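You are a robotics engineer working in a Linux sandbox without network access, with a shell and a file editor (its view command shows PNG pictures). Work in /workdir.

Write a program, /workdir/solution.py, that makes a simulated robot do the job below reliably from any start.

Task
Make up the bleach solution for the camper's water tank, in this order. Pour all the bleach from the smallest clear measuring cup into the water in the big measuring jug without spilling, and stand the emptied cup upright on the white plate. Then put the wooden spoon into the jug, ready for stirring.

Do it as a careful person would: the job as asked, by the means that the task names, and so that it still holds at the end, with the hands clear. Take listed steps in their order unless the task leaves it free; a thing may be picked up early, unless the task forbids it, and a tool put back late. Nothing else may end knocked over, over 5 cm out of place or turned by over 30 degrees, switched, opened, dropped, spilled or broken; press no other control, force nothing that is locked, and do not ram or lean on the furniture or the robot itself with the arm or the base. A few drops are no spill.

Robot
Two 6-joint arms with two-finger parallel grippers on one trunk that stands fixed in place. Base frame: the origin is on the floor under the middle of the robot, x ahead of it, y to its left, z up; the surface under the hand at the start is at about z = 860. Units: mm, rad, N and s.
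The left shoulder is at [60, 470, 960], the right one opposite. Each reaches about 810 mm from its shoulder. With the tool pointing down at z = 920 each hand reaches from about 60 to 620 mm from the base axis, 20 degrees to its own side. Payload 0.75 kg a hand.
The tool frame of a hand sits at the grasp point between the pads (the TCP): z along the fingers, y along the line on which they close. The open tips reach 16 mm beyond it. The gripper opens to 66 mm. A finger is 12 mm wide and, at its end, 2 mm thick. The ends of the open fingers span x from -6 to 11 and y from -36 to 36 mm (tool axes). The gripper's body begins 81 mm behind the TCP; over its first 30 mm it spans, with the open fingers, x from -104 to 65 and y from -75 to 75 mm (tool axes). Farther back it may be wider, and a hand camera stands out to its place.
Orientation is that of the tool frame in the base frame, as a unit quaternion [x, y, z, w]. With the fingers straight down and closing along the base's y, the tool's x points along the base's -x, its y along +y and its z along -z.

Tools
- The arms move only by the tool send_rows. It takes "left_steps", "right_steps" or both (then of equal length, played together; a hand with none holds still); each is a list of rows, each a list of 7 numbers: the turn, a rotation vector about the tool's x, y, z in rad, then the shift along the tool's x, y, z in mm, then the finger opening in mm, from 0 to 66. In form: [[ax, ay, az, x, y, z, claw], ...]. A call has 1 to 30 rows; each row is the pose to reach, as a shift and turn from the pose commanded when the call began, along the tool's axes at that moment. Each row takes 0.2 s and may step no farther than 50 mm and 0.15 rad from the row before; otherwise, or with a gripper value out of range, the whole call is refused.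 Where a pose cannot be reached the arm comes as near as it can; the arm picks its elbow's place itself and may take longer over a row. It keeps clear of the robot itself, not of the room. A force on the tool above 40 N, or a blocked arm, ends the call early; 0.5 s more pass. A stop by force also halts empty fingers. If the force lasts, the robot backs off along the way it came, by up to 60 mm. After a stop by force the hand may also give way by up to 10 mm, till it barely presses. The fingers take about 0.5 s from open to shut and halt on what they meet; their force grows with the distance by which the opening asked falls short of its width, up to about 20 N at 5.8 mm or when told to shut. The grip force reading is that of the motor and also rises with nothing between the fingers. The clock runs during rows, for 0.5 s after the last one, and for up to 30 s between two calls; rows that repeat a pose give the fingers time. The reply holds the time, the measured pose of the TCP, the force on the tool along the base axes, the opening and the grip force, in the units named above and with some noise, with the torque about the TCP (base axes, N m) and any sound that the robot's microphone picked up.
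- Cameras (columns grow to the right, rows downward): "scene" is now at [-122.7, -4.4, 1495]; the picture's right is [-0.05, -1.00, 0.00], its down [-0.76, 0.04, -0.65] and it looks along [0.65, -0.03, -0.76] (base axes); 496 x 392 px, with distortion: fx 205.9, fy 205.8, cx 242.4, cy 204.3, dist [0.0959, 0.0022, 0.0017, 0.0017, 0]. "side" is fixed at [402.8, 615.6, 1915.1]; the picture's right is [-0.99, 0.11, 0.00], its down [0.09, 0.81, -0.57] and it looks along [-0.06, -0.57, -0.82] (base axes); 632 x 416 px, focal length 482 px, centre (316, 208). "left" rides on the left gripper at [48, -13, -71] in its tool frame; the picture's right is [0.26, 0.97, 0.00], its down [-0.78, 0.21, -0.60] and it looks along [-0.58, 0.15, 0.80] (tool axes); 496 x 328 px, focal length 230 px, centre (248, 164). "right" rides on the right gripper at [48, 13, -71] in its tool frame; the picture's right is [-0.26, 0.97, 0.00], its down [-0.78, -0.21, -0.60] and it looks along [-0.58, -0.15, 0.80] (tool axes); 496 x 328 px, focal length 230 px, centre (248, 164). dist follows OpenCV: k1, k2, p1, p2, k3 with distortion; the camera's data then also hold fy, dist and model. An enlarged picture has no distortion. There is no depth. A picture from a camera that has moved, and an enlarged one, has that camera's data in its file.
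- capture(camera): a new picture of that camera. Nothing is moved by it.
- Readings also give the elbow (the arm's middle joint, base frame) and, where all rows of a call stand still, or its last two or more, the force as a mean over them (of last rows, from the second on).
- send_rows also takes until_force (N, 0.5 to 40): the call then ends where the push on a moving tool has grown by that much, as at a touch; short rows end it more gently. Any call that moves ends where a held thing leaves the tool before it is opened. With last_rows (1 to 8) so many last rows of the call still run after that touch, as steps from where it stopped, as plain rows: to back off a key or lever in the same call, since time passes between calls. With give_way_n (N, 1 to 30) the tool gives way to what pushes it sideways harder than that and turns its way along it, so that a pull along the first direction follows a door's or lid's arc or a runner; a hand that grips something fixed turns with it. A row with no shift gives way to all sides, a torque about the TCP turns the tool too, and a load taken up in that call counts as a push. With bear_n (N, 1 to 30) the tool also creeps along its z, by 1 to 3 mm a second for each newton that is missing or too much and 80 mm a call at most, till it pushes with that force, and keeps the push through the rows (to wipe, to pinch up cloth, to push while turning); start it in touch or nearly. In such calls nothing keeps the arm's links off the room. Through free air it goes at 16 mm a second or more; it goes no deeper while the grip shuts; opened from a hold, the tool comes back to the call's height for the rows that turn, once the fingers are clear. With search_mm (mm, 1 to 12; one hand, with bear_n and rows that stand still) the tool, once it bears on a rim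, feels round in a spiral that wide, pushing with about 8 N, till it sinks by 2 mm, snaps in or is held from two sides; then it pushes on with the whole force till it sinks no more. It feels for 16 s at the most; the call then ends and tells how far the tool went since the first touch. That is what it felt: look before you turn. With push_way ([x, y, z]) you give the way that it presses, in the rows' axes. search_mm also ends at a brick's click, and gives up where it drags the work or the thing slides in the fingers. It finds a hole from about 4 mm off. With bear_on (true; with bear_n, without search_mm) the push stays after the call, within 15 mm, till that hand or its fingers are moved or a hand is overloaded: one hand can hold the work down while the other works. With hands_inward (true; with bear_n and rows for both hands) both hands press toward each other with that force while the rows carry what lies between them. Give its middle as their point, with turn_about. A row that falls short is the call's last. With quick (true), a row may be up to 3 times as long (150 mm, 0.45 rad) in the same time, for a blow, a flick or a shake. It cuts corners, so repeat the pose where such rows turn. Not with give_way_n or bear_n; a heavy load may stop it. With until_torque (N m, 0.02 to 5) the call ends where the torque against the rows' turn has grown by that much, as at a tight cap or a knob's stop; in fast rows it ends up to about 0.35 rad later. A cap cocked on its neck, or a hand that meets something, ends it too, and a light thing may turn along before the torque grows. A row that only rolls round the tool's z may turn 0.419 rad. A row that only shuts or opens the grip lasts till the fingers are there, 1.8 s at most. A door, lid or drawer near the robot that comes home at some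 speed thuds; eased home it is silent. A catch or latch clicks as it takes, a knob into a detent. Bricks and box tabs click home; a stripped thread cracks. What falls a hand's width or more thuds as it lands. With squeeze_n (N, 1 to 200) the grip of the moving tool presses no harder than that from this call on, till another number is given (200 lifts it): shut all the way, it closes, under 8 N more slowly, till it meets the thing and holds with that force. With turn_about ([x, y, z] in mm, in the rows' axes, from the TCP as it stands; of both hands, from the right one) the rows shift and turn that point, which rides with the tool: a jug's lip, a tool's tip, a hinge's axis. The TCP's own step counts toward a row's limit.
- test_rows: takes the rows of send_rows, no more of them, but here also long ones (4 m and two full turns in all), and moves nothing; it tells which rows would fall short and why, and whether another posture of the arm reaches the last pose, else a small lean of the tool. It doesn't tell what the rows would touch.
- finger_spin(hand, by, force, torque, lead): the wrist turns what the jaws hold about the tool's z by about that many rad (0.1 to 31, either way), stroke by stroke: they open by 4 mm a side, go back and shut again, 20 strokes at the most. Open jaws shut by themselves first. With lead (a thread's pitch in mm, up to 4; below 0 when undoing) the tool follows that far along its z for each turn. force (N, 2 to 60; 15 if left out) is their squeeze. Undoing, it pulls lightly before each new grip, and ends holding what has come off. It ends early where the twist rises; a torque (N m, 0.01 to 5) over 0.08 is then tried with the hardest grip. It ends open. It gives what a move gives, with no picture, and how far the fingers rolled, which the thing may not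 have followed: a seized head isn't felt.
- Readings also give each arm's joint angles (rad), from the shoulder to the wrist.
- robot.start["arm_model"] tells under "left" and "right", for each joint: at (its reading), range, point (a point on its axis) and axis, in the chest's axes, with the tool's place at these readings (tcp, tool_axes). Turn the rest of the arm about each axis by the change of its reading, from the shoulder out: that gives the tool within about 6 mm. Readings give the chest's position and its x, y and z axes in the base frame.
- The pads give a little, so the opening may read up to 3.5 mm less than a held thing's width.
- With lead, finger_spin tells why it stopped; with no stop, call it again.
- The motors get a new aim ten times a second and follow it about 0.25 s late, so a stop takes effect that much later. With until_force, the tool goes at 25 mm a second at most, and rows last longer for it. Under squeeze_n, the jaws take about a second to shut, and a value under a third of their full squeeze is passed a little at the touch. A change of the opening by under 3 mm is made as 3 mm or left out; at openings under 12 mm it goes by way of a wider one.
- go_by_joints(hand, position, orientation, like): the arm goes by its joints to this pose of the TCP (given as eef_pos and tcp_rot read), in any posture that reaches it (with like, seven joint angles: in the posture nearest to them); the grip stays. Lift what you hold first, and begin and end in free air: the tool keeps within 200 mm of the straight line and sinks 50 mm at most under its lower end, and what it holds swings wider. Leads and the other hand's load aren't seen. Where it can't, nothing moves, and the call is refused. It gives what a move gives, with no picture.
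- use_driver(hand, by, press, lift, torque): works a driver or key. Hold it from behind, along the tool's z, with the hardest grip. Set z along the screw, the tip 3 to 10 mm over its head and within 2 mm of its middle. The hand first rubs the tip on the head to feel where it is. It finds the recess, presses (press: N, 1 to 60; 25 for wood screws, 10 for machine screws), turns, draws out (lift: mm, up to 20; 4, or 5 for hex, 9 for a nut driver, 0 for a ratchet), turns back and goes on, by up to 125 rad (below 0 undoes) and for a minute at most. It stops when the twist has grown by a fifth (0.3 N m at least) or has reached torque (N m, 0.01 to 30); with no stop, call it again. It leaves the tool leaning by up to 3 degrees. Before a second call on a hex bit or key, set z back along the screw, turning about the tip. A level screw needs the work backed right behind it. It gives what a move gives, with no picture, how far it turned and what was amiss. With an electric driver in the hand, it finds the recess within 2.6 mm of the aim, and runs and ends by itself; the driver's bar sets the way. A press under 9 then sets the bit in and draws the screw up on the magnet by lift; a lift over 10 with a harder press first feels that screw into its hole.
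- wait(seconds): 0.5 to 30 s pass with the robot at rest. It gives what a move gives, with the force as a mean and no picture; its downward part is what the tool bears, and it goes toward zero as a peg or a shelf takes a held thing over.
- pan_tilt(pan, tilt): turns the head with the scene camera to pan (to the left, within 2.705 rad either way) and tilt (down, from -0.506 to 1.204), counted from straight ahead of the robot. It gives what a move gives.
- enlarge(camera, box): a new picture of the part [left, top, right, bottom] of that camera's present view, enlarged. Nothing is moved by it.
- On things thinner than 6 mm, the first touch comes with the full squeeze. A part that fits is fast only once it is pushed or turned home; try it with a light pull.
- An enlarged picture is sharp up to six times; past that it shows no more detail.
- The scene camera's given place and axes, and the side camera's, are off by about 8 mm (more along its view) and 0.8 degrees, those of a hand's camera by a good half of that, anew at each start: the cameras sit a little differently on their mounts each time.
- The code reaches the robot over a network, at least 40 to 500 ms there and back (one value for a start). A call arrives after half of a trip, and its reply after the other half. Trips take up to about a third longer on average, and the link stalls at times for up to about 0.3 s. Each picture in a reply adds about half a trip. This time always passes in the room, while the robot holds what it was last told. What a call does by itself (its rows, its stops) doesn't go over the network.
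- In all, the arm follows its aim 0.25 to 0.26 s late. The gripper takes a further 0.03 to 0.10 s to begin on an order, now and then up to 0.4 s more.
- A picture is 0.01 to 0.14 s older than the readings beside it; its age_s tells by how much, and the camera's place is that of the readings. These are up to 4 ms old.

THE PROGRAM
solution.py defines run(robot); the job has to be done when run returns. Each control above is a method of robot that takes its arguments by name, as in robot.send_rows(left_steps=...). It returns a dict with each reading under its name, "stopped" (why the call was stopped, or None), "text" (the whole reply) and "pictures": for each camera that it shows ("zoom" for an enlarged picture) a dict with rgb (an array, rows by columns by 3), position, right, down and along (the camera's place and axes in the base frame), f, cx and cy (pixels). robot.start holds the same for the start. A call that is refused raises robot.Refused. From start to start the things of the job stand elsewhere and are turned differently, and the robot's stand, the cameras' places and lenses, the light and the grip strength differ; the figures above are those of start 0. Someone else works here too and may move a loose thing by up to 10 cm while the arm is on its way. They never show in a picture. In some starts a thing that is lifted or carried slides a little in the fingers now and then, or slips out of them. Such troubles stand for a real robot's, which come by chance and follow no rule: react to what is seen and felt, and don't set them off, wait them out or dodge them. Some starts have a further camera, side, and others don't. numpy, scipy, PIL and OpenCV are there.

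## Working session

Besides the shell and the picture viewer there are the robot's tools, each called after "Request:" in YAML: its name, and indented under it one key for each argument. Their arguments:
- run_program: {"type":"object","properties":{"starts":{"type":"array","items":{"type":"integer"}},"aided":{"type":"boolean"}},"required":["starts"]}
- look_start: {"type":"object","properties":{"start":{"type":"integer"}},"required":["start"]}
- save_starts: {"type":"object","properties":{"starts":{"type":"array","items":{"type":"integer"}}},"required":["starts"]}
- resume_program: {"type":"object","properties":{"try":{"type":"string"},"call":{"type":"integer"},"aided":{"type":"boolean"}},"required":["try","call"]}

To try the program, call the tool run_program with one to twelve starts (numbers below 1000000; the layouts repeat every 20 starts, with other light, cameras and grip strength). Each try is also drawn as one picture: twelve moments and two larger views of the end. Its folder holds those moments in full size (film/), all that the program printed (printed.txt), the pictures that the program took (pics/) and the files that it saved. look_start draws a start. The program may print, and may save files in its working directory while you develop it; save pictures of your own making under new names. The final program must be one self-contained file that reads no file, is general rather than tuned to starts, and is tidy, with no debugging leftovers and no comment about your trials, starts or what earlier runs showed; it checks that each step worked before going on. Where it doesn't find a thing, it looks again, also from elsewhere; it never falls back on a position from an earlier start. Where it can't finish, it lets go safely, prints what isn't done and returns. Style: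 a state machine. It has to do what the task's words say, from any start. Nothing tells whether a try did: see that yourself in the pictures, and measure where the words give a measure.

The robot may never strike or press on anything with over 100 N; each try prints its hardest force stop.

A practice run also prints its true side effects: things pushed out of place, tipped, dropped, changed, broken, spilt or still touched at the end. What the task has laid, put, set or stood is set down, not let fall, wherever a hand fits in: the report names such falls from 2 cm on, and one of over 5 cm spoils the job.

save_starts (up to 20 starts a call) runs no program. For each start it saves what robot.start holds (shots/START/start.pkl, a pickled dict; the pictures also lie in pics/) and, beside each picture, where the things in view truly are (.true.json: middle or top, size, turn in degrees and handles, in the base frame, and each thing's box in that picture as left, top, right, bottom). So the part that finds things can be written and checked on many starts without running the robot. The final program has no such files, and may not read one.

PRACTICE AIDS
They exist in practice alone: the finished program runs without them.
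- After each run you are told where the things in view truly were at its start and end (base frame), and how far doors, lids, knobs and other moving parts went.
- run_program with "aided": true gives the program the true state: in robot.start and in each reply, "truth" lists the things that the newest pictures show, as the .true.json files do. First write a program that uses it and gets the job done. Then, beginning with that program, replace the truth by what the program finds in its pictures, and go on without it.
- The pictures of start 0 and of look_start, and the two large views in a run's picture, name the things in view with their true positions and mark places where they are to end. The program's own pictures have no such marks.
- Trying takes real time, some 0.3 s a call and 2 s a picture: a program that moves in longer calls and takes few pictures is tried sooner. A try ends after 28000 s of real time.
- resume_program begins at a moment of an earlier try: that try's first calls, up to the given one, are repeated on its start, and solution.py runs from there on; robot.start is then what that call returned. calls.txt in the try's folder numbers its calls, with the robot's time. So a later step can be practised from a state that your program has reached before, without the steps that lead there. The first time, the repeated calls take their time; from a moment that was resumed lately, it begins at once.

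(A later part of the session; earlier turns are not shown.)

```bash
cd /workdir && ls && wc -l src/* dev_tail.py && cat src/00_head.py src/10_arm.py
```

```text
build.sh
core.py
dev_tail.py
dv.py
kin.py
lay.py
lg.py
mont.py
pics
runs
shots
show.py
solution.py
src
start0
t1.py
t2.py
t3.py
t4.py
tr.py
  117 src/00_head.py
  181 src/10_arm.py
   37 src/20_sight.py
  294 src/30_plan.py
  138 src/40_job.py
   64 dev_tail.py
  831 total
"""Make up the bleach solution for the camper's water tank.

The right hand pours the small cup into the jug and stands it on the plate; the left hand
then stands the wooden spoon in the jug.  The things are found by fitting their outlines to
the pictures, and the same fits calibrate the cameras and the arms as the job goes on.

Units are mm and rad.  A pose is a 4 x 4 matrix in the base frame; most functions also take
whole arrays of poses.
"""
from collections import namedtuple
from itertools import product

import cv2
import numpy as np
from scipy.ndimage import maximum_filter1d, uniform_filter1d
from scipy.optimize import least_squares
from scipy.spatial.transform import Rotation

X, Y, Z = 0, 1, 2
DEG = np.pi / 180

COUNTER_Z = 860.0
OPEN, SHUT = 66.0, 0.0
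FINGER_REACH = 16.0            # of the tips, beyond the TCP

Vessel = namedtuple("Vessel", "foot rim height")        # two radii and the height
CUP = Vessel(21.0, 27.0, 62.0)
JUG = Vessel(50.5, 60.0, 144.5)
JUG_FLOOR, JUG_SPOUT, JUG_HANDLE = 5.0, 12.0, 95.0
PLATE_RADIUS, PLATE_RIM, PLATE_FLOOR = 99.5, 19.5, 8.0
SPOON_LENGTH, HANDLE_RADIUS = 299.0, 6.0
BOWL_LENGTH, BOWL_WIDTH = 85.0, 48.0


class Setback(Exception):
    """A step did not work; the state machine decides how to go on."""


# ---------------------------------------------------------------------------- geometry

def shift(x=0.0, y=0.0, z=0.0):
    x, y, z = np.broadcast_arrays(x, y, z)
    pose = np.tile(np.eye(4), x.shape + (1, 1))
    pose[..., :3, 3] = np.stack([x, y, z], -1)
    return pose


def turn(axis, angle):
    angle = np.asarray(angle, float)
    pose = np.tile(np.eye(4), angle.shape + (1, 1))
    i, j = (axis + 1) % 3, (axis + 2) % 3
    pose[..., i, i] = pose[..., j, j] = np.cos(angle)
    pose[..., j, i], pose[..., i, j] = np.sin(angle), -np.sin(angle)
    return pose


def screw(six):
    """The pose given by a shift and a rotation vector."""
    pose = shift(*six[:3])
    pose[:3, :3] = cv2.Rodrigues(np.array(six[3:], float))[0]
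    return pose


def unscrew(pose):
    return np.concatenate([spot(pose), Rotation.from_matrix(pose[..., :3, :3]).as_rotvec()], -1)


def spot(pose):
    return pose[..., :3, 3]


def inverse(pose):
    return np.linalg.inv(pose)


def apply(pose, points):
    """Points (..., n, 3) taken from the frame of a pose into its parent's frame."""
    return points @ np.swapaxes(pose[..., :3, :3], -1, -2) + spot(pose)[..., None, :]


def norm(vectors):
    return np.linalg.norm(vectors, axis=-1)


def span(count):
    return np.linspace(0.0, 1.0, count)


def options(*values):
    """All combinations of the values, as one flat array for each argument."""
    return [grid.ravel() for grid in np.meshgrid(*values, indexing="ij")]


def line(start, end, count=16):
    """Poses on the straight way from one pose to another."""
    twist = unscrew(inverse(start) @ end)
    return np.array([start @ screw(twist * part) for part in span(count)])


def aimed(azimuth, pitch, roll=0.0):
    """The tool pointing along an azimuth, pitched below the horizon and rolled about itself."""
    return turn(Z, azimuth) @ turn(Y, np.pi / 2 + pitch) @ turn(Z, roll)


def heading(pose, axis=X):
    return np.arctan2(pose[..., 1, axis], pose[..., 0, axis])


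def lean(pose):
    """The angle between a pose's z axis and the vertical."""
    return np.arccos(np.clip(pose[..., 2, 2], -1, 1))


def standing(x, y, yaw=0.0):
    """The pose of a thing on the counter."""
    return shift(x, y, COUNTER_Z) @ turn(Z, yaw)


# ---------------------------------------------------------------------------- the arms

def hand_balls(gap):
    """Balls (x, y, z, radius in the tool frame) that enclose the gripper; the fingers come first."""
    fingers = [(x, side * (gap / 2 + y), z, radius)
               for x, y, z, radius in [(2, 1, 9, 8), (1, 3, -8, 12), (0, 6, -32, 19), (0, 8, -60, 28)]
               for side in (-1, 1)]
    body = [(0, -48, -100, 36), (0, 0, -100, 36), (0, 48, -100, 36),
            (50, -13, -80, 17), (50, 13, -80, 17), (-45, 0, -122, 26), (-86, 0, -116, 34),
            (0, 0, -150, 38), (0, 0, -205, 50)]
    return np.array(fingers + body, float)


class Arm:
    """Kinematics and motion of one arm.

    Joint angles and poses are the true ones: `offset`, which the pictures calibrate, is what
    the joints truly have more than their readings.  The left arm is the right one mirrored.
    """
    JOINTS = [0, 1, 3, 4, 5, 6]                 # the third of the seven readings is a dummy

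    def __init__(self, robot, hand):
        self.robot, self.hand = robot, hand
        self.side = 1.0 if hand == "left" else -1.0
        self.mirror = np.diag([1.0, -self.side, 1.0, 1.0])
        model = robot.start["arm_model"][hand]
        points = np.array(model["point"] + [model["tcp"]]) + robot.start["chest position"]
        self.shoulder = points[1]
        points = apply(self.mirror, points)
        self.base = shift(*points[1])
        upper_arm = self.base @ turn(Z, model["at"][0]) @ turn(Y, model["at"][1])
        self.elbow = apply(inverse(upper_arm), points[3:4])[0] * [1, 0, 1]
        self.forearm = norm(points[5] - points[3])
        self.hand_length = norm(points[7] - points[5])
        self.limits = np.array(model["range"])[self.JOINTS]
        self.offset = np.zeros(6)
        self.extra_lag = np.zeros((2, 6))       # learnt, for joints turning down and up
        self.commanded = None
        self.claw = OPEN
        self.read(robot.start)

    def read(self, reply):
        self.reading = np.array(reply[f"{self.hand}_joint angles"])[self.JOINTS]
        self.gap = reply[f"{self.hand}_finger_gap"]

    @property
    def joints(self):
        return self.reading + self.offset

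    @property
    def tool(self):
        return self.forward(self.joints)

    def frames(self, joints):
        """The poses of the elbow and the tool."""
        q = np.moveaxis(joints, -1, 0)
        elbow = self.base @ turn(Z, q[0]) @ turn(Y, q[1]) @ shift(*self.elbow) @ turn(Y, q[2])
        tool = (elbow @ shift(z=self.forearm) @ turn(Z, q[3]) @ turn(Y, q[4]) @ turn(Z, q[5])
                @ shift(z=self.hand_length))
        return self.mirror @ elbow @ self.mirror, self.mirror @ tool @ self.mirror

    def forward(self, joints):
        return self.frames(joints)[1]

    def solve(self, tool):
        """The joint angles for tool poses, elbow up and wrist bent forward; NaN if too far."""
        tool = self.mirror @ tool @ self.mirror
        wrist = spot(tool) - self.hand_length * tool[..., :3, Z] - spot(self.base)
        upper, fore, far = norm(self.elbow), self.forearm, norm(wrist)
        far = np.where(far < upper + fore - 5, far, np.nan)
        yaw = np.arctan2(wrist[..., Y], wrist[..., X])
        slope = np.arctan2(norm(wrist[..., :2]), wrist[..., Z])
        first = (slope - np.arctan2(self.elbow[X], self.elbow[Z])
                 - np.arccos(np.clip((upper**2 + far**2 - fore**2) / (2 * upper * far), -1, 1)))
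        second = slope + np.arccos(np.clip((fore**2 + far**2 - upper**2) / (2 * fore * far), -1, 1))
        rest = turn(Y, -second) @ turn(Z, -yaw) @ tool
        return np.stack([yaw, first, second - first, heading(rest, Z), lean(rest),
                         np.arctan2(rest[..., 2, 1], -rest[..., 2, 0])], -1)

    def bearing(self, point):
        """The azimuth of a point as seen from the shoulder."""
        return np.arctan2(point[Y] - self.shoulder[Y], point[X] - self.shoulder[X])

    def balls(self, joints, gap):
        """Centres and radii of balls that enclose the gripper and the forearm."""
        elbow, tool = self.frames(joints)
        hand = hand_balls(gap)
        forearm = np.outer(span(5)[:-1], [0, 0, self.forearm])
        centres = np.concatenate([apply(tool, hand[:, :3]), apply(elbow, forearm)], -2)
        return centres, np.append(hand[:, 3], [45.0] * len(forearm))

    def strain(self, paths):
        """How awkward joint paths (..., steps, 6) are: 0 if easy, infinite if impossible."""
        slack = np.minimum(paths - self.limits[:, 0], self.limits[:, 1] - paths).min((-1, -2))
        bend = paths[..., 4].min(-1)
        jump = np.abs(np.diff(paths, axis=-2)).max((-1, -2), initial=0.0)
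        cost = (40 * np.maximum(0.3 - slack, 0) + 40 * np.maximum(0.4 - bend, 0)
                + 20 * np.maximum(0.75 - paths[..., 2].min(-1), 0))
        return np.where((slack > 0.07) & (bend > 0.14) & (jump < 1.0), cost, np.inf)

    def lag(self, joints, drive):
        """How far soft joints rest from their command after turning down (-1) or up (+1)."""
        lifting = 1.7 + 1.45 * np.sin(joints[1] + 0.2)
        down = DEG * np.array([0.2, lifting, 0.8, 0.38, 0.4, 0.2]) + self.extra_lag[0]
        up = DEG * np.array([-0.24, 0.15, -0.22, -0.35, -0.25, -0.28]) + self.extra_lag[1]
        return (down + up) / 2 + drive * (up - down) / 2

    def swing(self, joints):
        """Go by the joints through free air; this also tells what pose is commanded."""
        aim = joints - self.offset
        aim = aim - self.lag(joints, np.clip((joints - self.joints) / (0.15 * DEG), -1, 1))
        tool = self.forward(aim)
        self.commanded = None
        try:
            reply = self.robot.go_by_joints(
                hand=self.hand, position=spot(tool).tolist(), like=np.insert(aim, 2, 0.0).tolist(),
                orientation=Rotation.from_matrix(tool[:3, :3]).as_quat().tolist())
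        except self.robot.Refused as refusal:
            raise Setback(f"the {self.hand} arm cannot swing there: {refusal}")
        self.check(reply)
        self.commanded = tool

    def move(self, path, speed=150.0, learn=True):
        """Go from here along a joint path, at about `speed` mm/s and gently at both ends."""
        path = np.vstack([self.joints, path])
        if not np.isfinite(path).all():
            raise Setback(f"the {self.hand} arm does not reach")
        steps = unscrew(inverse(self.forward(path[:-1])) @ self.forward(path[1:]))
        lengths = np.max([norm(steps[:, :3]), 250 * norm(steps[:, 3:]),
                          180 * np.abs(np.diff(path, axis=0)).max(1)], axis=0)
        way = np.append(0.0, np.cumsum(lengths + 1e-6))
        paces = np.convolve(np.ones(int(np.ceil(way[-1] / (0.2 * speed)))), np.ones(3))
        marks = way[-1] * np.cumsum(paces) / paces.sum()
        stops = np.stack([np.interp(marks, way, angles) for angles in path.T], -1)
        aims, drive = [], np.zeros(6)
        for before, stop in zip(np.vstack([path[0], stops]), stops):
            drive = np.clip(drive + (stop - before) / (0.15 * DEG), -1, 1)
            aims.append(stop - self.offset - self.lag(stop, drive))
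        self.send(self.forward(np.array(aims)))
        if learn:
            error = np.clip(self.joints - path[-1], -0.5 * DEG, 0.5 * DEG)
            self.extra_lag += 0.8 * error * np.array([drive < -0.9, drive > 0.9])
            self.extra_lag = np.clip(self.extra_lag, -1.0 * DEG, 1.0 * DEG)

    def slide(self, tool, speed=150.0, within=None, learn=True):
        """Go straight to a pose and, if asked, correct till the TCP is within so many mm."""
        self.move(self.solve(line(self.tool, tool)[1:]), speed, learn)
        for _ in range(4):
            if within is None or norm(spot(self.tool) - spot(tool)) < within:
                break
            self.move(self.solve(tool), speed)

    def grip(self, claw):
        self.claw = claw
        self.send([self.last_command()] * 2)

    def last_command(self):
        if self.commanded is None:
            return self.forward(self.reading - self.lag(self.joints, 0.0))
        return self.commanded

    def send(self, poses):
        """Command poses in turn, with further rows wherever a step would be too long."""
        rows = [self.last_command()]
        for pose in poses:
            step = unscrew(inverse(rows[-1]) @ pose)
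            rows += list(line(rows[-1], pose, 2 + int(max(norm(step[:3]) / 48, norm(step[3:]) / 0.14)))[1:])
        for first in range(1, len(rows), 30):
            batch = np.array(rows[first:first + 30])
            steps = [[*six[3:], *six[:3], self.claw]
                     for six in unscrew(inverse(rows[first - 1]) @ batch).tolist()]
            self.commanded = None
            self.check(self.robot.send_rows(**{f"{self.hand}_steps": steps}))
            self.commanded = batch[-1]

    def check(self, reply):
        self.read(reply)
        if reply["stopped"]:
            raise Setback(f"the {self.hand} arm was stopped: {reply['stopped']}")
```

```bash
cd /workdir && cat src/20_sight.py src/30_plan.py
```

```text
# ---------------------------------------------------------------------------- sight

def camera_pose(picture):
    pose = shift(*picture["position"])
    axes = np.array([picture["right"], picture["down"], picture["along"]]).T
    pose[:3, :3] = Rotation.from_matrix(axes).as_matrix()
    return pose


class Sight:
    def __init__(self, robot, arms):
        self.robot, self.arms = robot, arms
        self.things = {}
        self.lenses = dict(robot.start["pictures"])
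        self.mounts = {arm.hand: inverse(arm.forward(arm.reading)) @ camera_pose(self.lenses[arm.hand]) for arm in arms}

    def turn_head(self, pan, tilt):
        self.robot.pan_tilt(pan=pan, tilt=tilt)
        self.lenses["scene"] = self.robot.capture(camera="scene")["pictures"]["scene"]

    def picture(self, arm, points):
        """An enlarged picture, by an arm's camera or else the head's, that just holds the points."""
        camera = arm.hand if arm else "scene"
        lens = self.lenses[camera]
        pose = arm.forward(arm.reading) @ self.mounts[camera] if arm else camera_pose(lens)
        seen = apply(inverse(pose), points)
        rays = seen[:, :2] / np.maximum(seen[:, 2:], 10)
        rays *= 1 + lens.get("dist", [0])[0] * np.minimum(norm(rays), 1.5)[:, None] ** 2
        pixels = rays * lens["f"] + [lens["cx"], lens["cy"]]
        size = np.array(lens["rgb"].shape[1::-1])
        low, high = np.clip(pixels.min(0), 0, size), np.clip(pixels.max(0), 0, size)
        half = size / 2 * np.clip(((high - low) / size).max(), 1 / 6, 1)
        middle = np.clip((low + high) / 2, half, size - half)
        box = np.round(np.append(middle - half, middle + half)).astype(int)
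        return self.robot.enlarge(camera=camera, box=box.tolist())["pictures"]["zoom"]


# ---------------------------------------------------------------------------- planning
# Every planner lists many ways to do its step and gives the one that costs least.

# Upright cylinders (x, y, radius, height) that enclose each thing, in its own frame.
BULK = {
    "cup": [(0, 0, CUP.rim, CUP.height)],
    "jug": [(0, 0, JUG.rim, JUG.height), (-58, 0, 15, JUG.height),
            (72, 0, 14, 140), (89, 0, 14, 138)],
    "plate": [(0, 0, PLATE_RADIUS, PLATE_RIM)],
    "spoon": [(42, 0, 36, 16)] + [(x, 0, 12, 12) for x in range(95, 300, 20)],
}
# Balls (x, y, z, radius) that enclose a carried thing, in its own frame.
LOAD = {
    "cup": np.array([(radius * np.cos(a), radius * np.sin(a), z, 2.0)
                     for radius, z in [(CUP.foot, 0), (24, 31), (CUP.rim, CUP.height)]
                     for a in np.arange(8) * np.pi / 4]),
    "spoon": np.array([(22, 0, 8, 22), (55, 0, 8, 25)] + [(x, 0, 6, 8) for x in range(100, 300, 48)], float),
}
CUP_GRIP_HEIGHT = 39.0
CARRY_Z = COUNTER_Z + JUG.height + 22           # of a carried thing's lowest point
POUR_TILT = 116 * DEG
STANDOFFS = (115.0, 50.0)                       # from which a thing is looked at before a grip
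SPOON_GAP = 44.0                                # the opening round the handle
SPOON_BALANCE = 125.0                           # from the tip of the bowl
SPOON_SLOPE = 69 * DEG                          # at which it is stood in the jug


def obstacles(things, but=()):
    """Cylinders (x, y, radius, top) in the base frame round the things that stand about."""
    found = [(*apply(pose, np.array([[x, y, 0.0]]))[0, :2], radius, spot(pose)[Z] + height)
             for name, pose in things.items() if name not in but
             for x, y, radius, height in BULK[name]]
    return np.array(found).reshape(-1, 4)


def clearance(centres, radii, cylinders):
    """The least room between balls (..., n, 3) and cylinders."""
    room = np.full(centres.shape[:-2], np.inf)
    for x, y, radius, top in cylinders:
        aside = np.hypot(centres[..., X] - x, centres[..., Y] - y) - radius
        above = centres[..., Z] - top
        outside = np.hypot(np.maximum(aside, 0), np.maximum(above, 0))
        room = np.minimum(room, (outside + np.minimum(np.maximum(aside, above), 0) - radii).min(-1))
    return room


def tightness(room):
    return np.where(room > 3, 0.04 * np.maximum(28 - room, 0) ** 2, np.inf)


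def path_cost(arm, paths, gap, cylinders, depth, load=None):
    """The cost of joint paths (n, steps, 6).

    `load` is a carried thing's name and its pose in the tool frame.  Bottles and other things
    stand at the back of the counter, so the arm should stay high or this side of x = `depth`.
    """
    cost = arm.strain(paths)
    live = np.flatnonzero(np.isfinite(cost))
    centres, radii = arm.balls(paths[live], gap)
    floor = np.where(centres[..., X] - radii < 200, COUNTER_Z + 60, COUNTER_Z)
    room = np.minimum(clearance(centres, radii, cylinders),
                      (centres[..., Z] - radii - floor)[..., 6:].min(-1))
    back = np.minimum(centres[..., X] + radii - depth, COUNTER_Z + 220 - centres[..., Z] + radii).max(-1)
    if load is not None:
        name, hold = load
        hold = np.broadcast_to(hold, cost.shape + (4, 4))[live, None]
        centres = apply(arm.forward(paths[live]) @ hold, LOAD[name][:, :3])
        room = np.minimum(room, clearance(centres, LOAD[name][:, 3], cylinders))
        back = np.maximum(back, (centres[..., X] - depth - 40).max(-1))
    cost[live] += tightness(room.min(-1)) + 0.15 * np.maximum(back.max(-1), 0)
    return cost


def cheapest(cost, what):
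    if not np.isfinite(cost).any():
        raise Setback(f"there is no clear way to {what}")
    return int(np.argmin(cost))


def joint_line(start, end, count=14):
    return start[..., None, :] + span(count)[:, None] * (end - start)[..., None, :]


def backed(tool, distance):
    return tool @ shift(z=-np.asarray(distance))


def cup_grip(azimuth, pitch):
    """The tool's pose in the cup's frame."""
    return shift(z=CUP_GRIP_HEIGHT) @ aimed(azimuth, pitch)


def plan_cup_grip(arm, things):
    """The azimuth and pitch from which to take the cup, so that it can be poured and set down."""
    x, y, z = spot(things["cup"])
    pitches = DEG * np.array([30, 35, 41, 48])
    later = []
    for pitch in pitches:
        hold = inverse(cup_grip(0.0, pitch))
        later.append(pour_ways(arm, things, hold)[1].min() + set_down_ways(arm, things, hold)[1].min())
    azimuth, which = options(arm.bearing((x, y)) + DEG * np.arange(-80, 81, 5), range(len(pitches)))
    grips = (shift(x, y, z) @ cup_grip(azimuth, pitches[which]))[:, None]
    around = obstacles(things, but=["cup"])
    approach = arm.solve(backed(grips, STANDOFFS[0] * span(6)))
    lift = arm.solve(shift(z=(CARRY_Z - z) * span(8)) @ grips)
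    cost = (path_cost(arm, approach, OPEN, around, x + 70) + np.array(later)[which]
            + path_cost(arm, lift, 50.0, around, x + 70) / 2)
    best = cheapest(cost, "take the cup")
    return azimuth[best], pitches[which[best]]


def pour_ways(arm, things, hold):
    """Joint paths that tip the held cup over the jug, and their costs.

    The hand rolls about its own axis and flattens a little.  The cup's lip stays over the
    jug's mouth, as low as the cup and the gripper allow.
    """
    centre = spot(things["jug"])
    bearing = arm.bearing(centre)
    aside, way, last_pitch, short = (value[:, None] for value in options(
        DEG * np.arange(-45, 61, 7.5), [-1, 1], DEG * np.array([4, 12, 20, 27]), [0, 11, 22]))
    up = hold[:3, Z]
    first_pitch, first_roll = np.arcsin(-up[Z]), np.arctan2(up[Y], -up[X])
    full = (np.cos(POUR_TILT) - np.sin(first_pitch) * np.sin(last_pitch)) / (np.cos(first_pitch) * np.cos(last_pitch))
    part = 0.01 + 0.99 * span(18)
    pitch = first_pitch + (last_pitch - first_pitch) * np.minimum(1.6 * part, 1)
    tools = aimed(bearing + aside, pitch, first_roll + way * part * np.arccos(np.maximum(full, -1)))
    cups = tools @ hold
    downhill = np.arctan2(-cups[..., 2, Y], -cups[..., 2, X])
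    downhill[:, 0] = downhill[:, 1]
    lips = spot(cups @ turn(Z, downhill) @ shift(CUP.rim, 0, CUP.height))
    flow = heading(cups, Z)
    flow[:, 0] = flow[:, 1]
    behind = 10 * np.cos(np.minimum(lean(cups), np.pi / 2) - 0.5)
    target = np.stack(np.broadcast_arrays(centre[X] - short * np.cos(bearing) - behind * np.cos(flow),
                                          centre[Y] - short * np.sin(bearing) - behind * np.sin(flow),
                                          centre[Z] + JUG.height), -1)
    tools[..., :3, 3] = target - lips
    hand = hand_balls(50.0)
    centres = np.concatenate([apply(tools, hand[:, :3]), apply(tools @ hold, LOAD["cup"][:, :3])], -2)
    radii = np.append(hand[:, 3], LOAD["cup"][:, 3]) + 18
    rise = np.zeros(tools.shape[:2])
    for x, y, radius, top in obstacles({"jug": things["jug"]}):
        outside = np.maximum(np.hypot(centres[..., X] - x, centres[..., Y] - y) - radius, 0)
        need = top + np.sqrt(np.maximum(radii**2 - outside**2, 0)) - centres[..., Z]
        rise = np.maximum(rise, np.where(outside < radii, need, 0).max(-1))
    rise = np.maximum(rise, uniform_filter1d(maximum_filter1d(rise, 2, axis=1), 3, axis=1))
    paths = arm.solve(shift(z=rise) @ tools)
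    cost = (path_cost(arm, paths, 50.0, obstacles(things, but=["cup", "jug"]), centre[X] + 90)
            + 0.02 * short[:, 0] ** 2 + 0.3 * rise[:, 4:].mean(1) + np.where(full[:, 0] < -0.97, np.inf, 0))
    return paths, cost


def set_down_ways(arm, things, hold):
    """Tool poses that stand the held cup on the middle of the plate, and their costs."""
    x, y, z = spot(things["plate"])
    azimuth = arm.bearing((x, y)) + DEG * np.arange(-70, 71, 5)
    tools = shift(x, y, z + PLATE_FLOOR) @ turn(Z, azimuth - heading(inverse(hold), Z)) @ inverse(hold)
    around = obstacles(things, but=["cup", "plate"])
    descent = arm.solve(shift(z=(CARRY_Z - z) * span(8)) @ tools[:, None])
    retreat = arm.solve(backed(tools[:, None], 90 * span(4)))
    cost = (path_cost(arm, descent, 50.0, around, x + 70) + path_cost(arm, retreat, OPEN, around, x + 70)
            + 2 * np.abs(azimuth - arm.bearing((x, y))))
    return tools, cost


def spoon_grip(along, slant, flip):
    """The tool's pose in the spoon's frame: tips at the counter, either side of the handle."""
    height = FINGER_REACH * np.cos(slant) + 6 * np.abs(np.sin(slant))
    return shift(along + (height - HANDLE_RADIUS) * np.tan(slant), 0, height) @ aimed(0.0, np.pi / 2 + slant, flip)


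def spoon_in_jug(jug, azimuth, roll):
    """The spoon's pose with its tip on the jug's floor and its handle close to the rim."""
    return (shift(*spot(jug)) @ turn(Z, azimuth) @ shift(-10, 0, JUG_FLOOR + 4)
            @ turn(Y, -SPOON_SLOPE) @ turn(X, roll) @ shift(z=-HANDLE_RADIUS))


def dip_ways(arm, things, holds):
    """Joint paths that lower the spoon into the jug, for each hold and each way to lean it."""
    which, azimuth, roll = options(range(len(holds)), DEG * np.arange(0, 360, 24), DEG * np.arange(0, 360, 24))
    tools = spoon_in_jug(things["jug"], azimuth, roll) @ inverse(holds)[which]
    rise = CARRY_Z - COUNTER_Z - JUG_FLOOR
    descent = arm.solve(shift(z=rise * span(4)[::-1]) @ tools[:, None])
    retreat = arm.solve(backed(tools[:, None], 60 * span(2)))
    cost = path_cost(arm, np.concatenate([descent, retreat], 1), SPOON_GAP,
                     obstacles(things, but=["spoon"]), spot(things["jug"])[X] + 120)
    return which, azimuth, roll, descent[:, 0], cost


def carry_spoon_cost(arm, things, starts, ends, holds):
    """The cost of swinging the spoon by the joints from over the counter to over the jug."""
    paths = joint_line(starts, ends)
    depth = max(spot(things["jug"])[X], spot(things.get("spoon", things["jug"]))[X]) + 120
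    cost = path_cost(arm, paths, 12.0, obstacles(things, but=["spoon"]), depth, ("spoon", holds))
    lowest = apply(arm.forward(paths) @ holds[:, None], LOAD["spoon"][:, :3])[..., Z].min((-1, -2))
    return cost + tightness(lowest - COUNTER_Z - 40) + np.nansum(np.abs(ends - starts), -1)


def spoon_grip_ways(arm, things, places):
    """Grips at those places along the handle, the joints after lifting, and their costs."""
    along, slant, flip = options(places, DEG * np.array([-42, -30, -15, 0, 15, 30]), [0, np.pi])
    grips = spoon_grip(along, slant, flip)
    tools = (things["spoon"] @ grips)[:, None]
    around = obstacles(things, but=["spoon"])
    depth = spot(things["spoon"] @ shift(np.mean(places)))[X] + 100
    lift = arm.solve(shift(z=np.append(0, 40 + 180 * span(5))) @ tools)
    cost = (path_cost(arm, arm.solve(backed(tools, STANDOFFS[0] * span(4))), SPOON_GAP, around, depth)
            + path_cost(arm, lift[:, :2], SPOON_GAP, around, depth) + 0.08 * (along - places[0]) + 12 * slant**2)
    return grips, lift, cost


def plan_spoon_grip(arm, things):
    """The grip, in the spoon's frame, from which it can be stood in the jug, and its cost."""
    grips, lift, cost = spoon_grip_ways(arm, things, [205, 235, 268])
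    cost += path_cost(arm, lift, SPOON_GAP, obstacles(things, but=["spoon"]), np.inf) / 2
    live = np.flatnonzero(np.isfinite(cost))
    if not len(live):
        return None, np.inf
    which, _, _, tops, dips = dip_ways(arm, things, inverse(grips[live]))
    which = live[which]
    total = cost[which] + dips
    few = np.argsort(total + np.abs(tops - lift[which, -1]).sum(-1))[:300]
    total = total[few] + carry_spoon_cost(arm, things, lift[which[few], -1], tops[few], inverse(grips[which[few]]))
    return grips[which[few[np.argmin(total)]]], total.min()


def spoon_moves(arm, things, holds, goals):
    """Joint paths that carry the spoon low over the counter to goal poses, and their costs."""
    start = things["spoon"] @ shift(SPOON_BALANCE)
    goals = (goals @ shift(SPOON_BALANCE))[:, None]
    part = span(10)
    swing = np.angle(np.exp(1j * (heading(goals) - heading(start))))
    places = spot(start) + part[:, None] * (spot(goals) - spot(start))
    spoons = standing(places[..., X], places[..., Y], heading(start) + part * swing) @ shift(-SPOON_BALANCE, 0, 35)
    paths = arm.solve(spoons @ inverse(holds)[:, None])
    depth = apply(things["spoon"], LOAD["spoon"][:, :3])[:, X].max() - 30
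    cost = path_cost(arm, paths, SPOON_GAP, obstacles(things, but=["spoon"]), depth, ("spoon", holds))
    return paths, cost + 3 * np.abs(swing[:, 0]) + 0.03 * norm(spot(goals[:, 0]) - spot(start))


def plan_spoon_fetch(arm, things, is_bare):
    """A grip and a new place on the counter for a spoon that lies too awkwardly to be used."""
    grips, _, cost = spoon_grip_ways(arm, things, [105, 135, 165, 200, 240])
    cheapest(cost, "take the spoon")
    live = np.argsort(cost)[:min(8, np.isfinite(cost).sum())]
    x, y, _ = spot(things["spoon"] @ shift(SPOON_BALANCE))
    dx, dy, yaw = options(np.arange(-200, 41, 40), np.arange(-120, 161, 40), DEG * np.arange(0, 360, 30))
    goals = standing(x + dx, y + dy, yaw) @ shift(-SPOON_BALANCE)
    goals = goals[is_bare(goals)]
    which, goal = options(live, np.arange(len(goals)))
    total = cost[which] + spoon_moves(arm, things, inverse(grips[which]), goals[goal])[1]
    best, least, tried = None, np.inf, set()
    for index in np.argsort(total):
        if total[index] + 8 >= least or len(tried) == 60:
            break
        if goal[index] not in tried:
            tried.add(goal[index])
            whole = total[index] + plan_spoon_grip(arm, {**things, "spoon": goals[goal[index]]})[1]
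            if whole < least:
                best, least = index, whole
    if best is None:
        raise Setback("there is no bare place to which the spoon can be fetched")
    return grips[which[best]], goals[goal[best]]


def plan_travel(arm, things, goal):
    """A joint path for the empty hand to a tool pose, over the things where they are in the way."""
    def raised(tool):
        inward = (arm.shoulder - spot(tool)) * [1, 1, 0]
        rise, pull = options([0, 70, 140, 220], [0, 0.12, 0.25])
        steps = span(5)[:, None] * (np.outer(pull, inward) + np.outer(rise, [0, 0, 1]))[:, None]
        return arm.solve(shift(*np.moveaxis(steps, -1, 0)) @ tool)

    out, back = raised(arm.tool), raised(goal)[:, ::-1]
    first, last = options(np.arange(len(out)), np.arange(len(back)))
    paths = np.concatenate([out[first], joint_line(out[first, -1], back[last, 0]), back[last]], 1)
    cost = (path_cost(arm, paths[:, 3:], arm.claw, obstacles(things), spot(goal)[X] + 120)
            + 0.01 * norm(np.diff(spot(arm.forward(paths)), axis=1)).sum(1))
    return paths[cheapest(np.nan_to_num(cost, nan=np.inf, posinf=np.inf), "move the hand")]


def plan_viewpoint(arm, things, target, attempt):
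    """A tool pose high above the things from which the hand's camera sees a point."""
    aside, pitch, height = options(DEG * np.arange(-60, 61, 15), DEG * np.array([55, 65, 75, 85]), [230, 270])
    tools = aimed(arm.bearing(target) + aside, pitch)
    gaze = tools[:, :3, :3] @ [-0.08, 0, 1]
    tools[:, :3, 3] = target + gaze * (height / gaze[:, Z])[:, None]
    wish = DEG * [0, 45, -45][attempt % 3]
    cost = (path_cost(arm, arm.solve(tools)[:, None], OPEN, obstacles(things) + [0, 0, 30, 30], target[X] + 70)
            + 4 * np.abs(aside - wish) + 6 * np.abs(pitch - 72 * DEG) + 0.01 * height)
    return tools[cheapest(cost, "look from above")]
```

```bash
cd /workdir && cat src/40_job.py dev_tail.py build.sh tr.py lg.py mont.py
```

```text
# ---------------------------------------------------------------------------- the job

class Job:
    """The state machine: each state is a method that does one step and returns the next state."""

    def __init__(self, robot):
        self.robot = robot
        self.right, self.left = Arm(robot, "right"), Arm(robot, "left")
        self.sight = Sight(robot, [self.right, self.left])
        self.things = self.sight.things
        self.hold = None

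    def run(self):
        state = self.prepare
        while state:
            state = state()

    def park_pose(self, arm):
        return shift(arm.shoulder[X] + 240, arm.shoulder[Y], COUNTER_Z + 320) @ aimed(0.0, np.pi / 2)

    def travel(self, arm, tool):
        arm.move(plan_travel(arm, self.things, tool), speed=220)

    def prepare(self):
        for arm in (self.right, self.left):
            arm.swing(arm.solve(self.park_pose(arm)))
        self.sight.turn_head(0.0, 0.75)
        self.sight.survey()
        return self.take_cup

    def take_cup(self):
        arm = self.right
        self.travel(arm, plan_viewpoint(arm, self.things, spot(self.things["cup"]), 0))
        self.sight.look(["cup", "jug", "plate"], arm)
        azimuth, pitch = plan_cup_grip(arm, self.things)
        grip = lambda: shift(*spot(self.things["cup"])) @ cup_grip(azimuth, pitch)
        self.travel(arm, backed(grip(), STANDOFFS[0]))
        self.sight.look(["cup", "jug"], arm)
        arm.slide(backed(grip(), STANDOFFS[1]), speed=100)
        self.sight.look(["cup"], arm)
        arm.slide(grip(), speed=60, within=2.5)
        self.sight.look(["cup"], arm)
        arm.grip(SHUT)
        self.hold = inverse(arm.tool) @ shift(*spot(self.things.pop("cup"))) @ turn(Z, azimuth)
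        self.sight.look_held("cup", arm, self.hold)
        return self.pour

    def pour(self):
        arm = self.right
        arm.slide(shift(z=CARRY_Z + 5 - spot(arm.tool @ self.hold)[Z]) @ arm.tool, speed=100)
        self.sight.look(["jug"])
        paths, cost = pour_ways(arm, self.things, self.hold)
        path = paths[cheapest(cost, "pour")]
        arm.slide(arm.forward(path[0]), speed=120, within=5)
        self.sight.look(["jug"])
        self.sight.look_held("cup", arm, self.hold)
        for part in np.array_split(path[1:], 3):
            arm.move(part, speed=100)
            self.sight.look_held("cup", arm, self.hold)
        self.robot.wait(seconds=2.0)
        arm.move(path[::-1], speed=200)
        return self.set_cup

    def set_cup(self):
        arm = self.right
        self.sight.look(["plate"])
        tools, cost = set_down_ways(arm, self.things, self.hold)
        tool = tools[cheapest(cost, "set the cup down")]
        arm.slide(shift(z=CARRY_Z - COUNTER_Z) @ tool)
        arm.slide(shift(z=35) @ tool)
        self.sight.look(["plate"])
        self.sight.look_held("cup", arm, self.hold)
        arm.slide(shift(z=-3) @ tool, speed=50, learn=False)
        self.sight.look_held("cup", arm, self.hold)
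        arm.grip(OPEN)
        self.things["cup"] = tool @ self.hold
        arm.slide(backed(arm.tool, 90), speed=100)
        self.sight.look(["cup"], arm)
        self.travel(arm, plan_viewpoint(arm, self.things, spot(self.things["cup"]), 0))
        self.sight.look(["cup", "plate"], arm)
        self.travel(arm, self.park_pose(arm))
        self.sight.look(["cup", "plate"])
        return self.take_spoon

    def take_spoon(self):
        arm = self.left
        self.travel(arm, plan_viewpoint(arm, self.things, spot(self.things["spoon"] @ shift(150)), 0))
        self.sight.look(["spoon", "jug"], arm)
        grip, cost = plan_spoon_grip(arm, self.things)
        self.goal = None
        if cost > 45:
            grip, self.goal = plan_spoon_fetch(arm, self.things, self.sight.is_bare)
        arm.claw = SPOON_GAP
        self.travel(arm, backed(self.things["spoon"] @ grip, STANDOFFS[0]))
        self.sight.look(["spoon"], arm)
        arm.slide(backed(self.things["spoon"] @ grip, STANDOFFS[1]), speed=100)
        self.sight.look(["spoon"], arm)
        arm.slide(shift(z=-4) @ self.things["spoon"] @ grip, speed=50, learn=False)
        self.sight.look(["spoon"], arm)
        arm.grip(SHUT)
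        self.hold = inverse(grip)
        return self.dip_spoon if self.goal is None else self.fetch_spoon

    def fetch_spoon(self):
        arm = self.left
        paths, cost = spoon_moves(arm, self.things, self.hold[None], self.goal[None])
        arm.move(paths[0], speed=120)
        arm.slide(self.goal @ inverse(self.hold), speed=50, learn=False)
        arm.grip(SPOON_GAP)
        self.things["spoon"] = self.goal
        arm.slide(backed(arm.tool, 60))
        return self.take_spoon

    def dip_spoon(self):
        arm = self.left
        arm.slide(shift(z=220) @ arm.tool)
        self.sight.look_held("spoon", arm, self.hold)
        _, azimuth, roll, tops, cost = dip_ways(arm, self.things, self.hold[None])
        cost += carry_spoon_cost(arm, self.things, arm.joints, tops, np.broadcast_to(self.hold, cost.shape + (4, 4)))
        best = cheapest(cost, "bring the spoon over the jug")
        arm.move(joint_line(arm.joints, tops[best]), speed=180)
        self.sight.look(["jug"])
        self.sight.look_held("spoon", arm, self.hold)
        tool = spoon_in_jug(self.things["jug"], azimuth[best], roll[best]) @ inverse(self.hold)
        arm.slide(shift(z=CARRY_Z - COUNTER_Z - JUG_FLOOR) @ tool, within=4)
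        arm.slide(tool, speed=80, learn=False)
        self.sight.look_held("spoon", arm, self.hold)
        arm.grip(SPOON_GAP)
        arm.slide(backed(arm.tool, 60), speed=80)
        self.things.pop("spoon")
        self.travel(arm, self.park_pose(arm))
        self.sight.look(["jug"])
        return None


def run(robot):
    Job(robot).run()

# ---- development only
import pickle, traceback, sys, time
NM={'small measuring cup':'cup','measuring jug':'jug','side plate':'plate','wooden spoon':'spoon'}
class Rec:
    def __init__(s,robot):
        s._r=robot;s.start=robot.start;s.Refused=robot.Refused;s.log=[];s.truth={};s.note='';s.see(robot.start);s.job=None
    def see(s,r):
        for t in r.get('truth',[]):
            if t['name'] in NM: s.truth[NM[t['name']]]=t
    def __getattr__(s,n):
        f=getattr(s._r,n)
        def g(**k):
            fr=sys._getframe(1);st=[]
            while fr: st.append(fr.f_code.co_name);fr=fr.f_back
            r=f(**k);s.see(r)
            J=s.job
            s.log.append(dict(call=n,args=k,reply=r,stack=st[:st.index('run')][::-1] if 'run' in st else st,note=s.note,
               hold=None if J is None or J.hold is None else J.hold.copy(),things=None if J is None else dict(J.things),
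               readings=None if J is None else {a.hand:a.reading.copy() for a in (J.right,J.left)},
               offsets=None if J is None else {a.hand:a.offset.copy() for a in (J.right,J.left)},truth=dict(s.truth)))
            return r
        return g
def truth_pose(n,t):
    P=shift(t['centre'][0],t['centre'][1],t['foot_top_z'][0])@turn(Z,np.radians(t.get('yaw',0)))
    if n=='jug': P=P@shift(-14.5)
    if n=='spoon': P=P@turn(Z,np.pi)@shift(-149.5)
    return P
def ball(P,r): return (P[:,None]+r*np.vstack([np.eye(3),-np.eye(3)])).reshape(-1,3)
def corners(n,pose,m):
    return np.vstack([ball(apply(pose,np.array([[x,y,0],[x,y,h]],float)),r*0+m)+d for x,y,r,h in BULK[n] for d in ([r,0,0],[-r,0,0],[0,r,0],[0,-r,0])])
class AidedSight(Sight):
    def upd(s,names):
        for n in names:
            if n in s.robot.truth and 'foot_top_z' in s.robot.truth[n]: s.things[n]=truth_pose(n,s.robot.truth[n])
    def survey(s):
        s.robot.note='survey'
        for y0,y1 in((-560,130),(-130,560)):
            s.picture(None,np.array([[x,y,z] for x in(230,760) for y in(y0,y1) for z in(860,900)],float))
        s.upd(BULK)
    def look(s,names,arm=None):
        s.robot.note=('look',names,arm and arm.hand)
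        P=np.vstack([corners(n,s.things[n],70) for n in names])
        s.picture(None,P)
        if arm: s.picture(arm,np.vstack([P,apply(arm.tool,np.array([[0,-50,0],[0,50,0.]]))]))
        s.upd(names)
    def look_held(s,name,arm,hold):
        s.robot.note=('held',name,arm.hand)
        P=corners(name,arm.tool@hold,50)
        s.picture(None,P);s.picture(arm,P)
    def is_bare(s,goals):
        P=apply(goals,LOAD['spoon'][:,:3]);x0=min(spot(s.things['jug'])[0],spot(s.things['plate'])[0])-40
        return (P[...,0].min(1)>x0)&(P[...,0].max(1)<x0+170)
AIDED_SIGHT=True
def run(robot):
    global Sight
    rec=Rec(robot)
    if AIDED_SIGHT: Sight=AidedSight
    t0=time.process_time()
    try:
        rec.job=Job(rec);rec.job.run()
    except Exception: print(traceback.format_exc()[-700:])
    print('cpu %.0f s'%(time.process_time()-t0))
    pickle.dump((robot.start,rec.log),open('log.pkl','wb'))
#!/bin/sh
cd /workdir; cat src/[0-8]*.py > core.py
if [ "$1" = dev ]; then cat core.py dev_tail.py > solution.py; elif [ "$1" = final ]; then cp core.py solution.py; fi
from lg import *
from lay import *
np.set_printoptions(suppress=True,linewidth=200,precision=1)
d=sys.argv[1];st,L=load(d)
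class F: start=st
A={h:Arm(F,h) for h in('right','left')}
last=None
for i,l in enumerate(L):
    r=l['reply']
    if l['call']=='send_rows':
        h=list(l['args'])[0].split('_')[0];rows=list(l['args'].values())[0]
        print(i,r['time_s'],'/'.join(l['stack'][:2]),len(rows),np.array(r[h+'_eef_pos']),'gap',r[h+'_finger_gap'],r[h+'_grip_force'],'F',np.array(r[h+'_wrist_force']).round(),r['stopped'] or '',[k for k in r if 'sound' in k or 'hear' in k])
    if l['note'][0:1]==('held',) and 'truth' in r and l['args'].get('camera')==l['note'][2]:
        n,h=l['note'][1:];t=l['truth'][n];T=A[h].forward(l['readings'][h])@l['hold']
        c=spot(T@(shift(z=31) if n=='cup' else shift(149.5,0,8)))
        print('     held',n,'true-exp',np.array(t['centre'])-c,'tilt',t.get('tilt'),'exp %.0f'%(lean(T)/DEG))
import pickle,sys,numpy as np,cv2
from mont import mont
def load(d): return pickle.load(open(f'/workdir/runs/{d}/log.pkl','rb'))
def pics(d,out='pics/a.png',cols=6,sc=0.66,sel=None):
    st,L=load(d);ims=[];lb=[]
    for i,l in enumerate(L):
        for p in l['reply'].get('pictures',{}).values():
            if sel is None or sel(i,l):
                ims.append(cv2.resize(p['rgb'][:,:,::-1],None,fx=sc,fy=sc,interpolation=cv2.INTER_AREA));lb.append(f"{i} {l['stack'][0] if l['stack'] else ''}")
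    mont(ims,cols,out,lb)
if __name__=='__main__': pics(sys.argv[1])
import sys, cv2, numpy as np
def mont(ims,cols,out,labels=None):
    h=max(i.shape[0] for i in ims); w=max(i.shape[1] for i in ims)
    rows=-(-len(ims)//cols)
    M=np.zeros((rows*h,cols*w,3),np.uint8)
    for k,i in enumerate(ims):
        if i.ndim==2: i=np.dstack([i]*3)
        r,c=divmod(k,cols); M[r*h:r*h+i.shape[0],c*w:c*w+i.shape[1]]=i
        if labels: cv2.putText(M,str(labels[k]),(c*w+4,r*h+16),0,0.55,(0,255,255),1)
    cv2.imwrite(out,M)
if __name__=='__main__':
    fs=sys.argv[3:]
    mont([cv2.imread(f) for f in fs],int(sys.argv[2]),sys.argv[1],[f.split('/')[-1][:-4] for f in fs])
```

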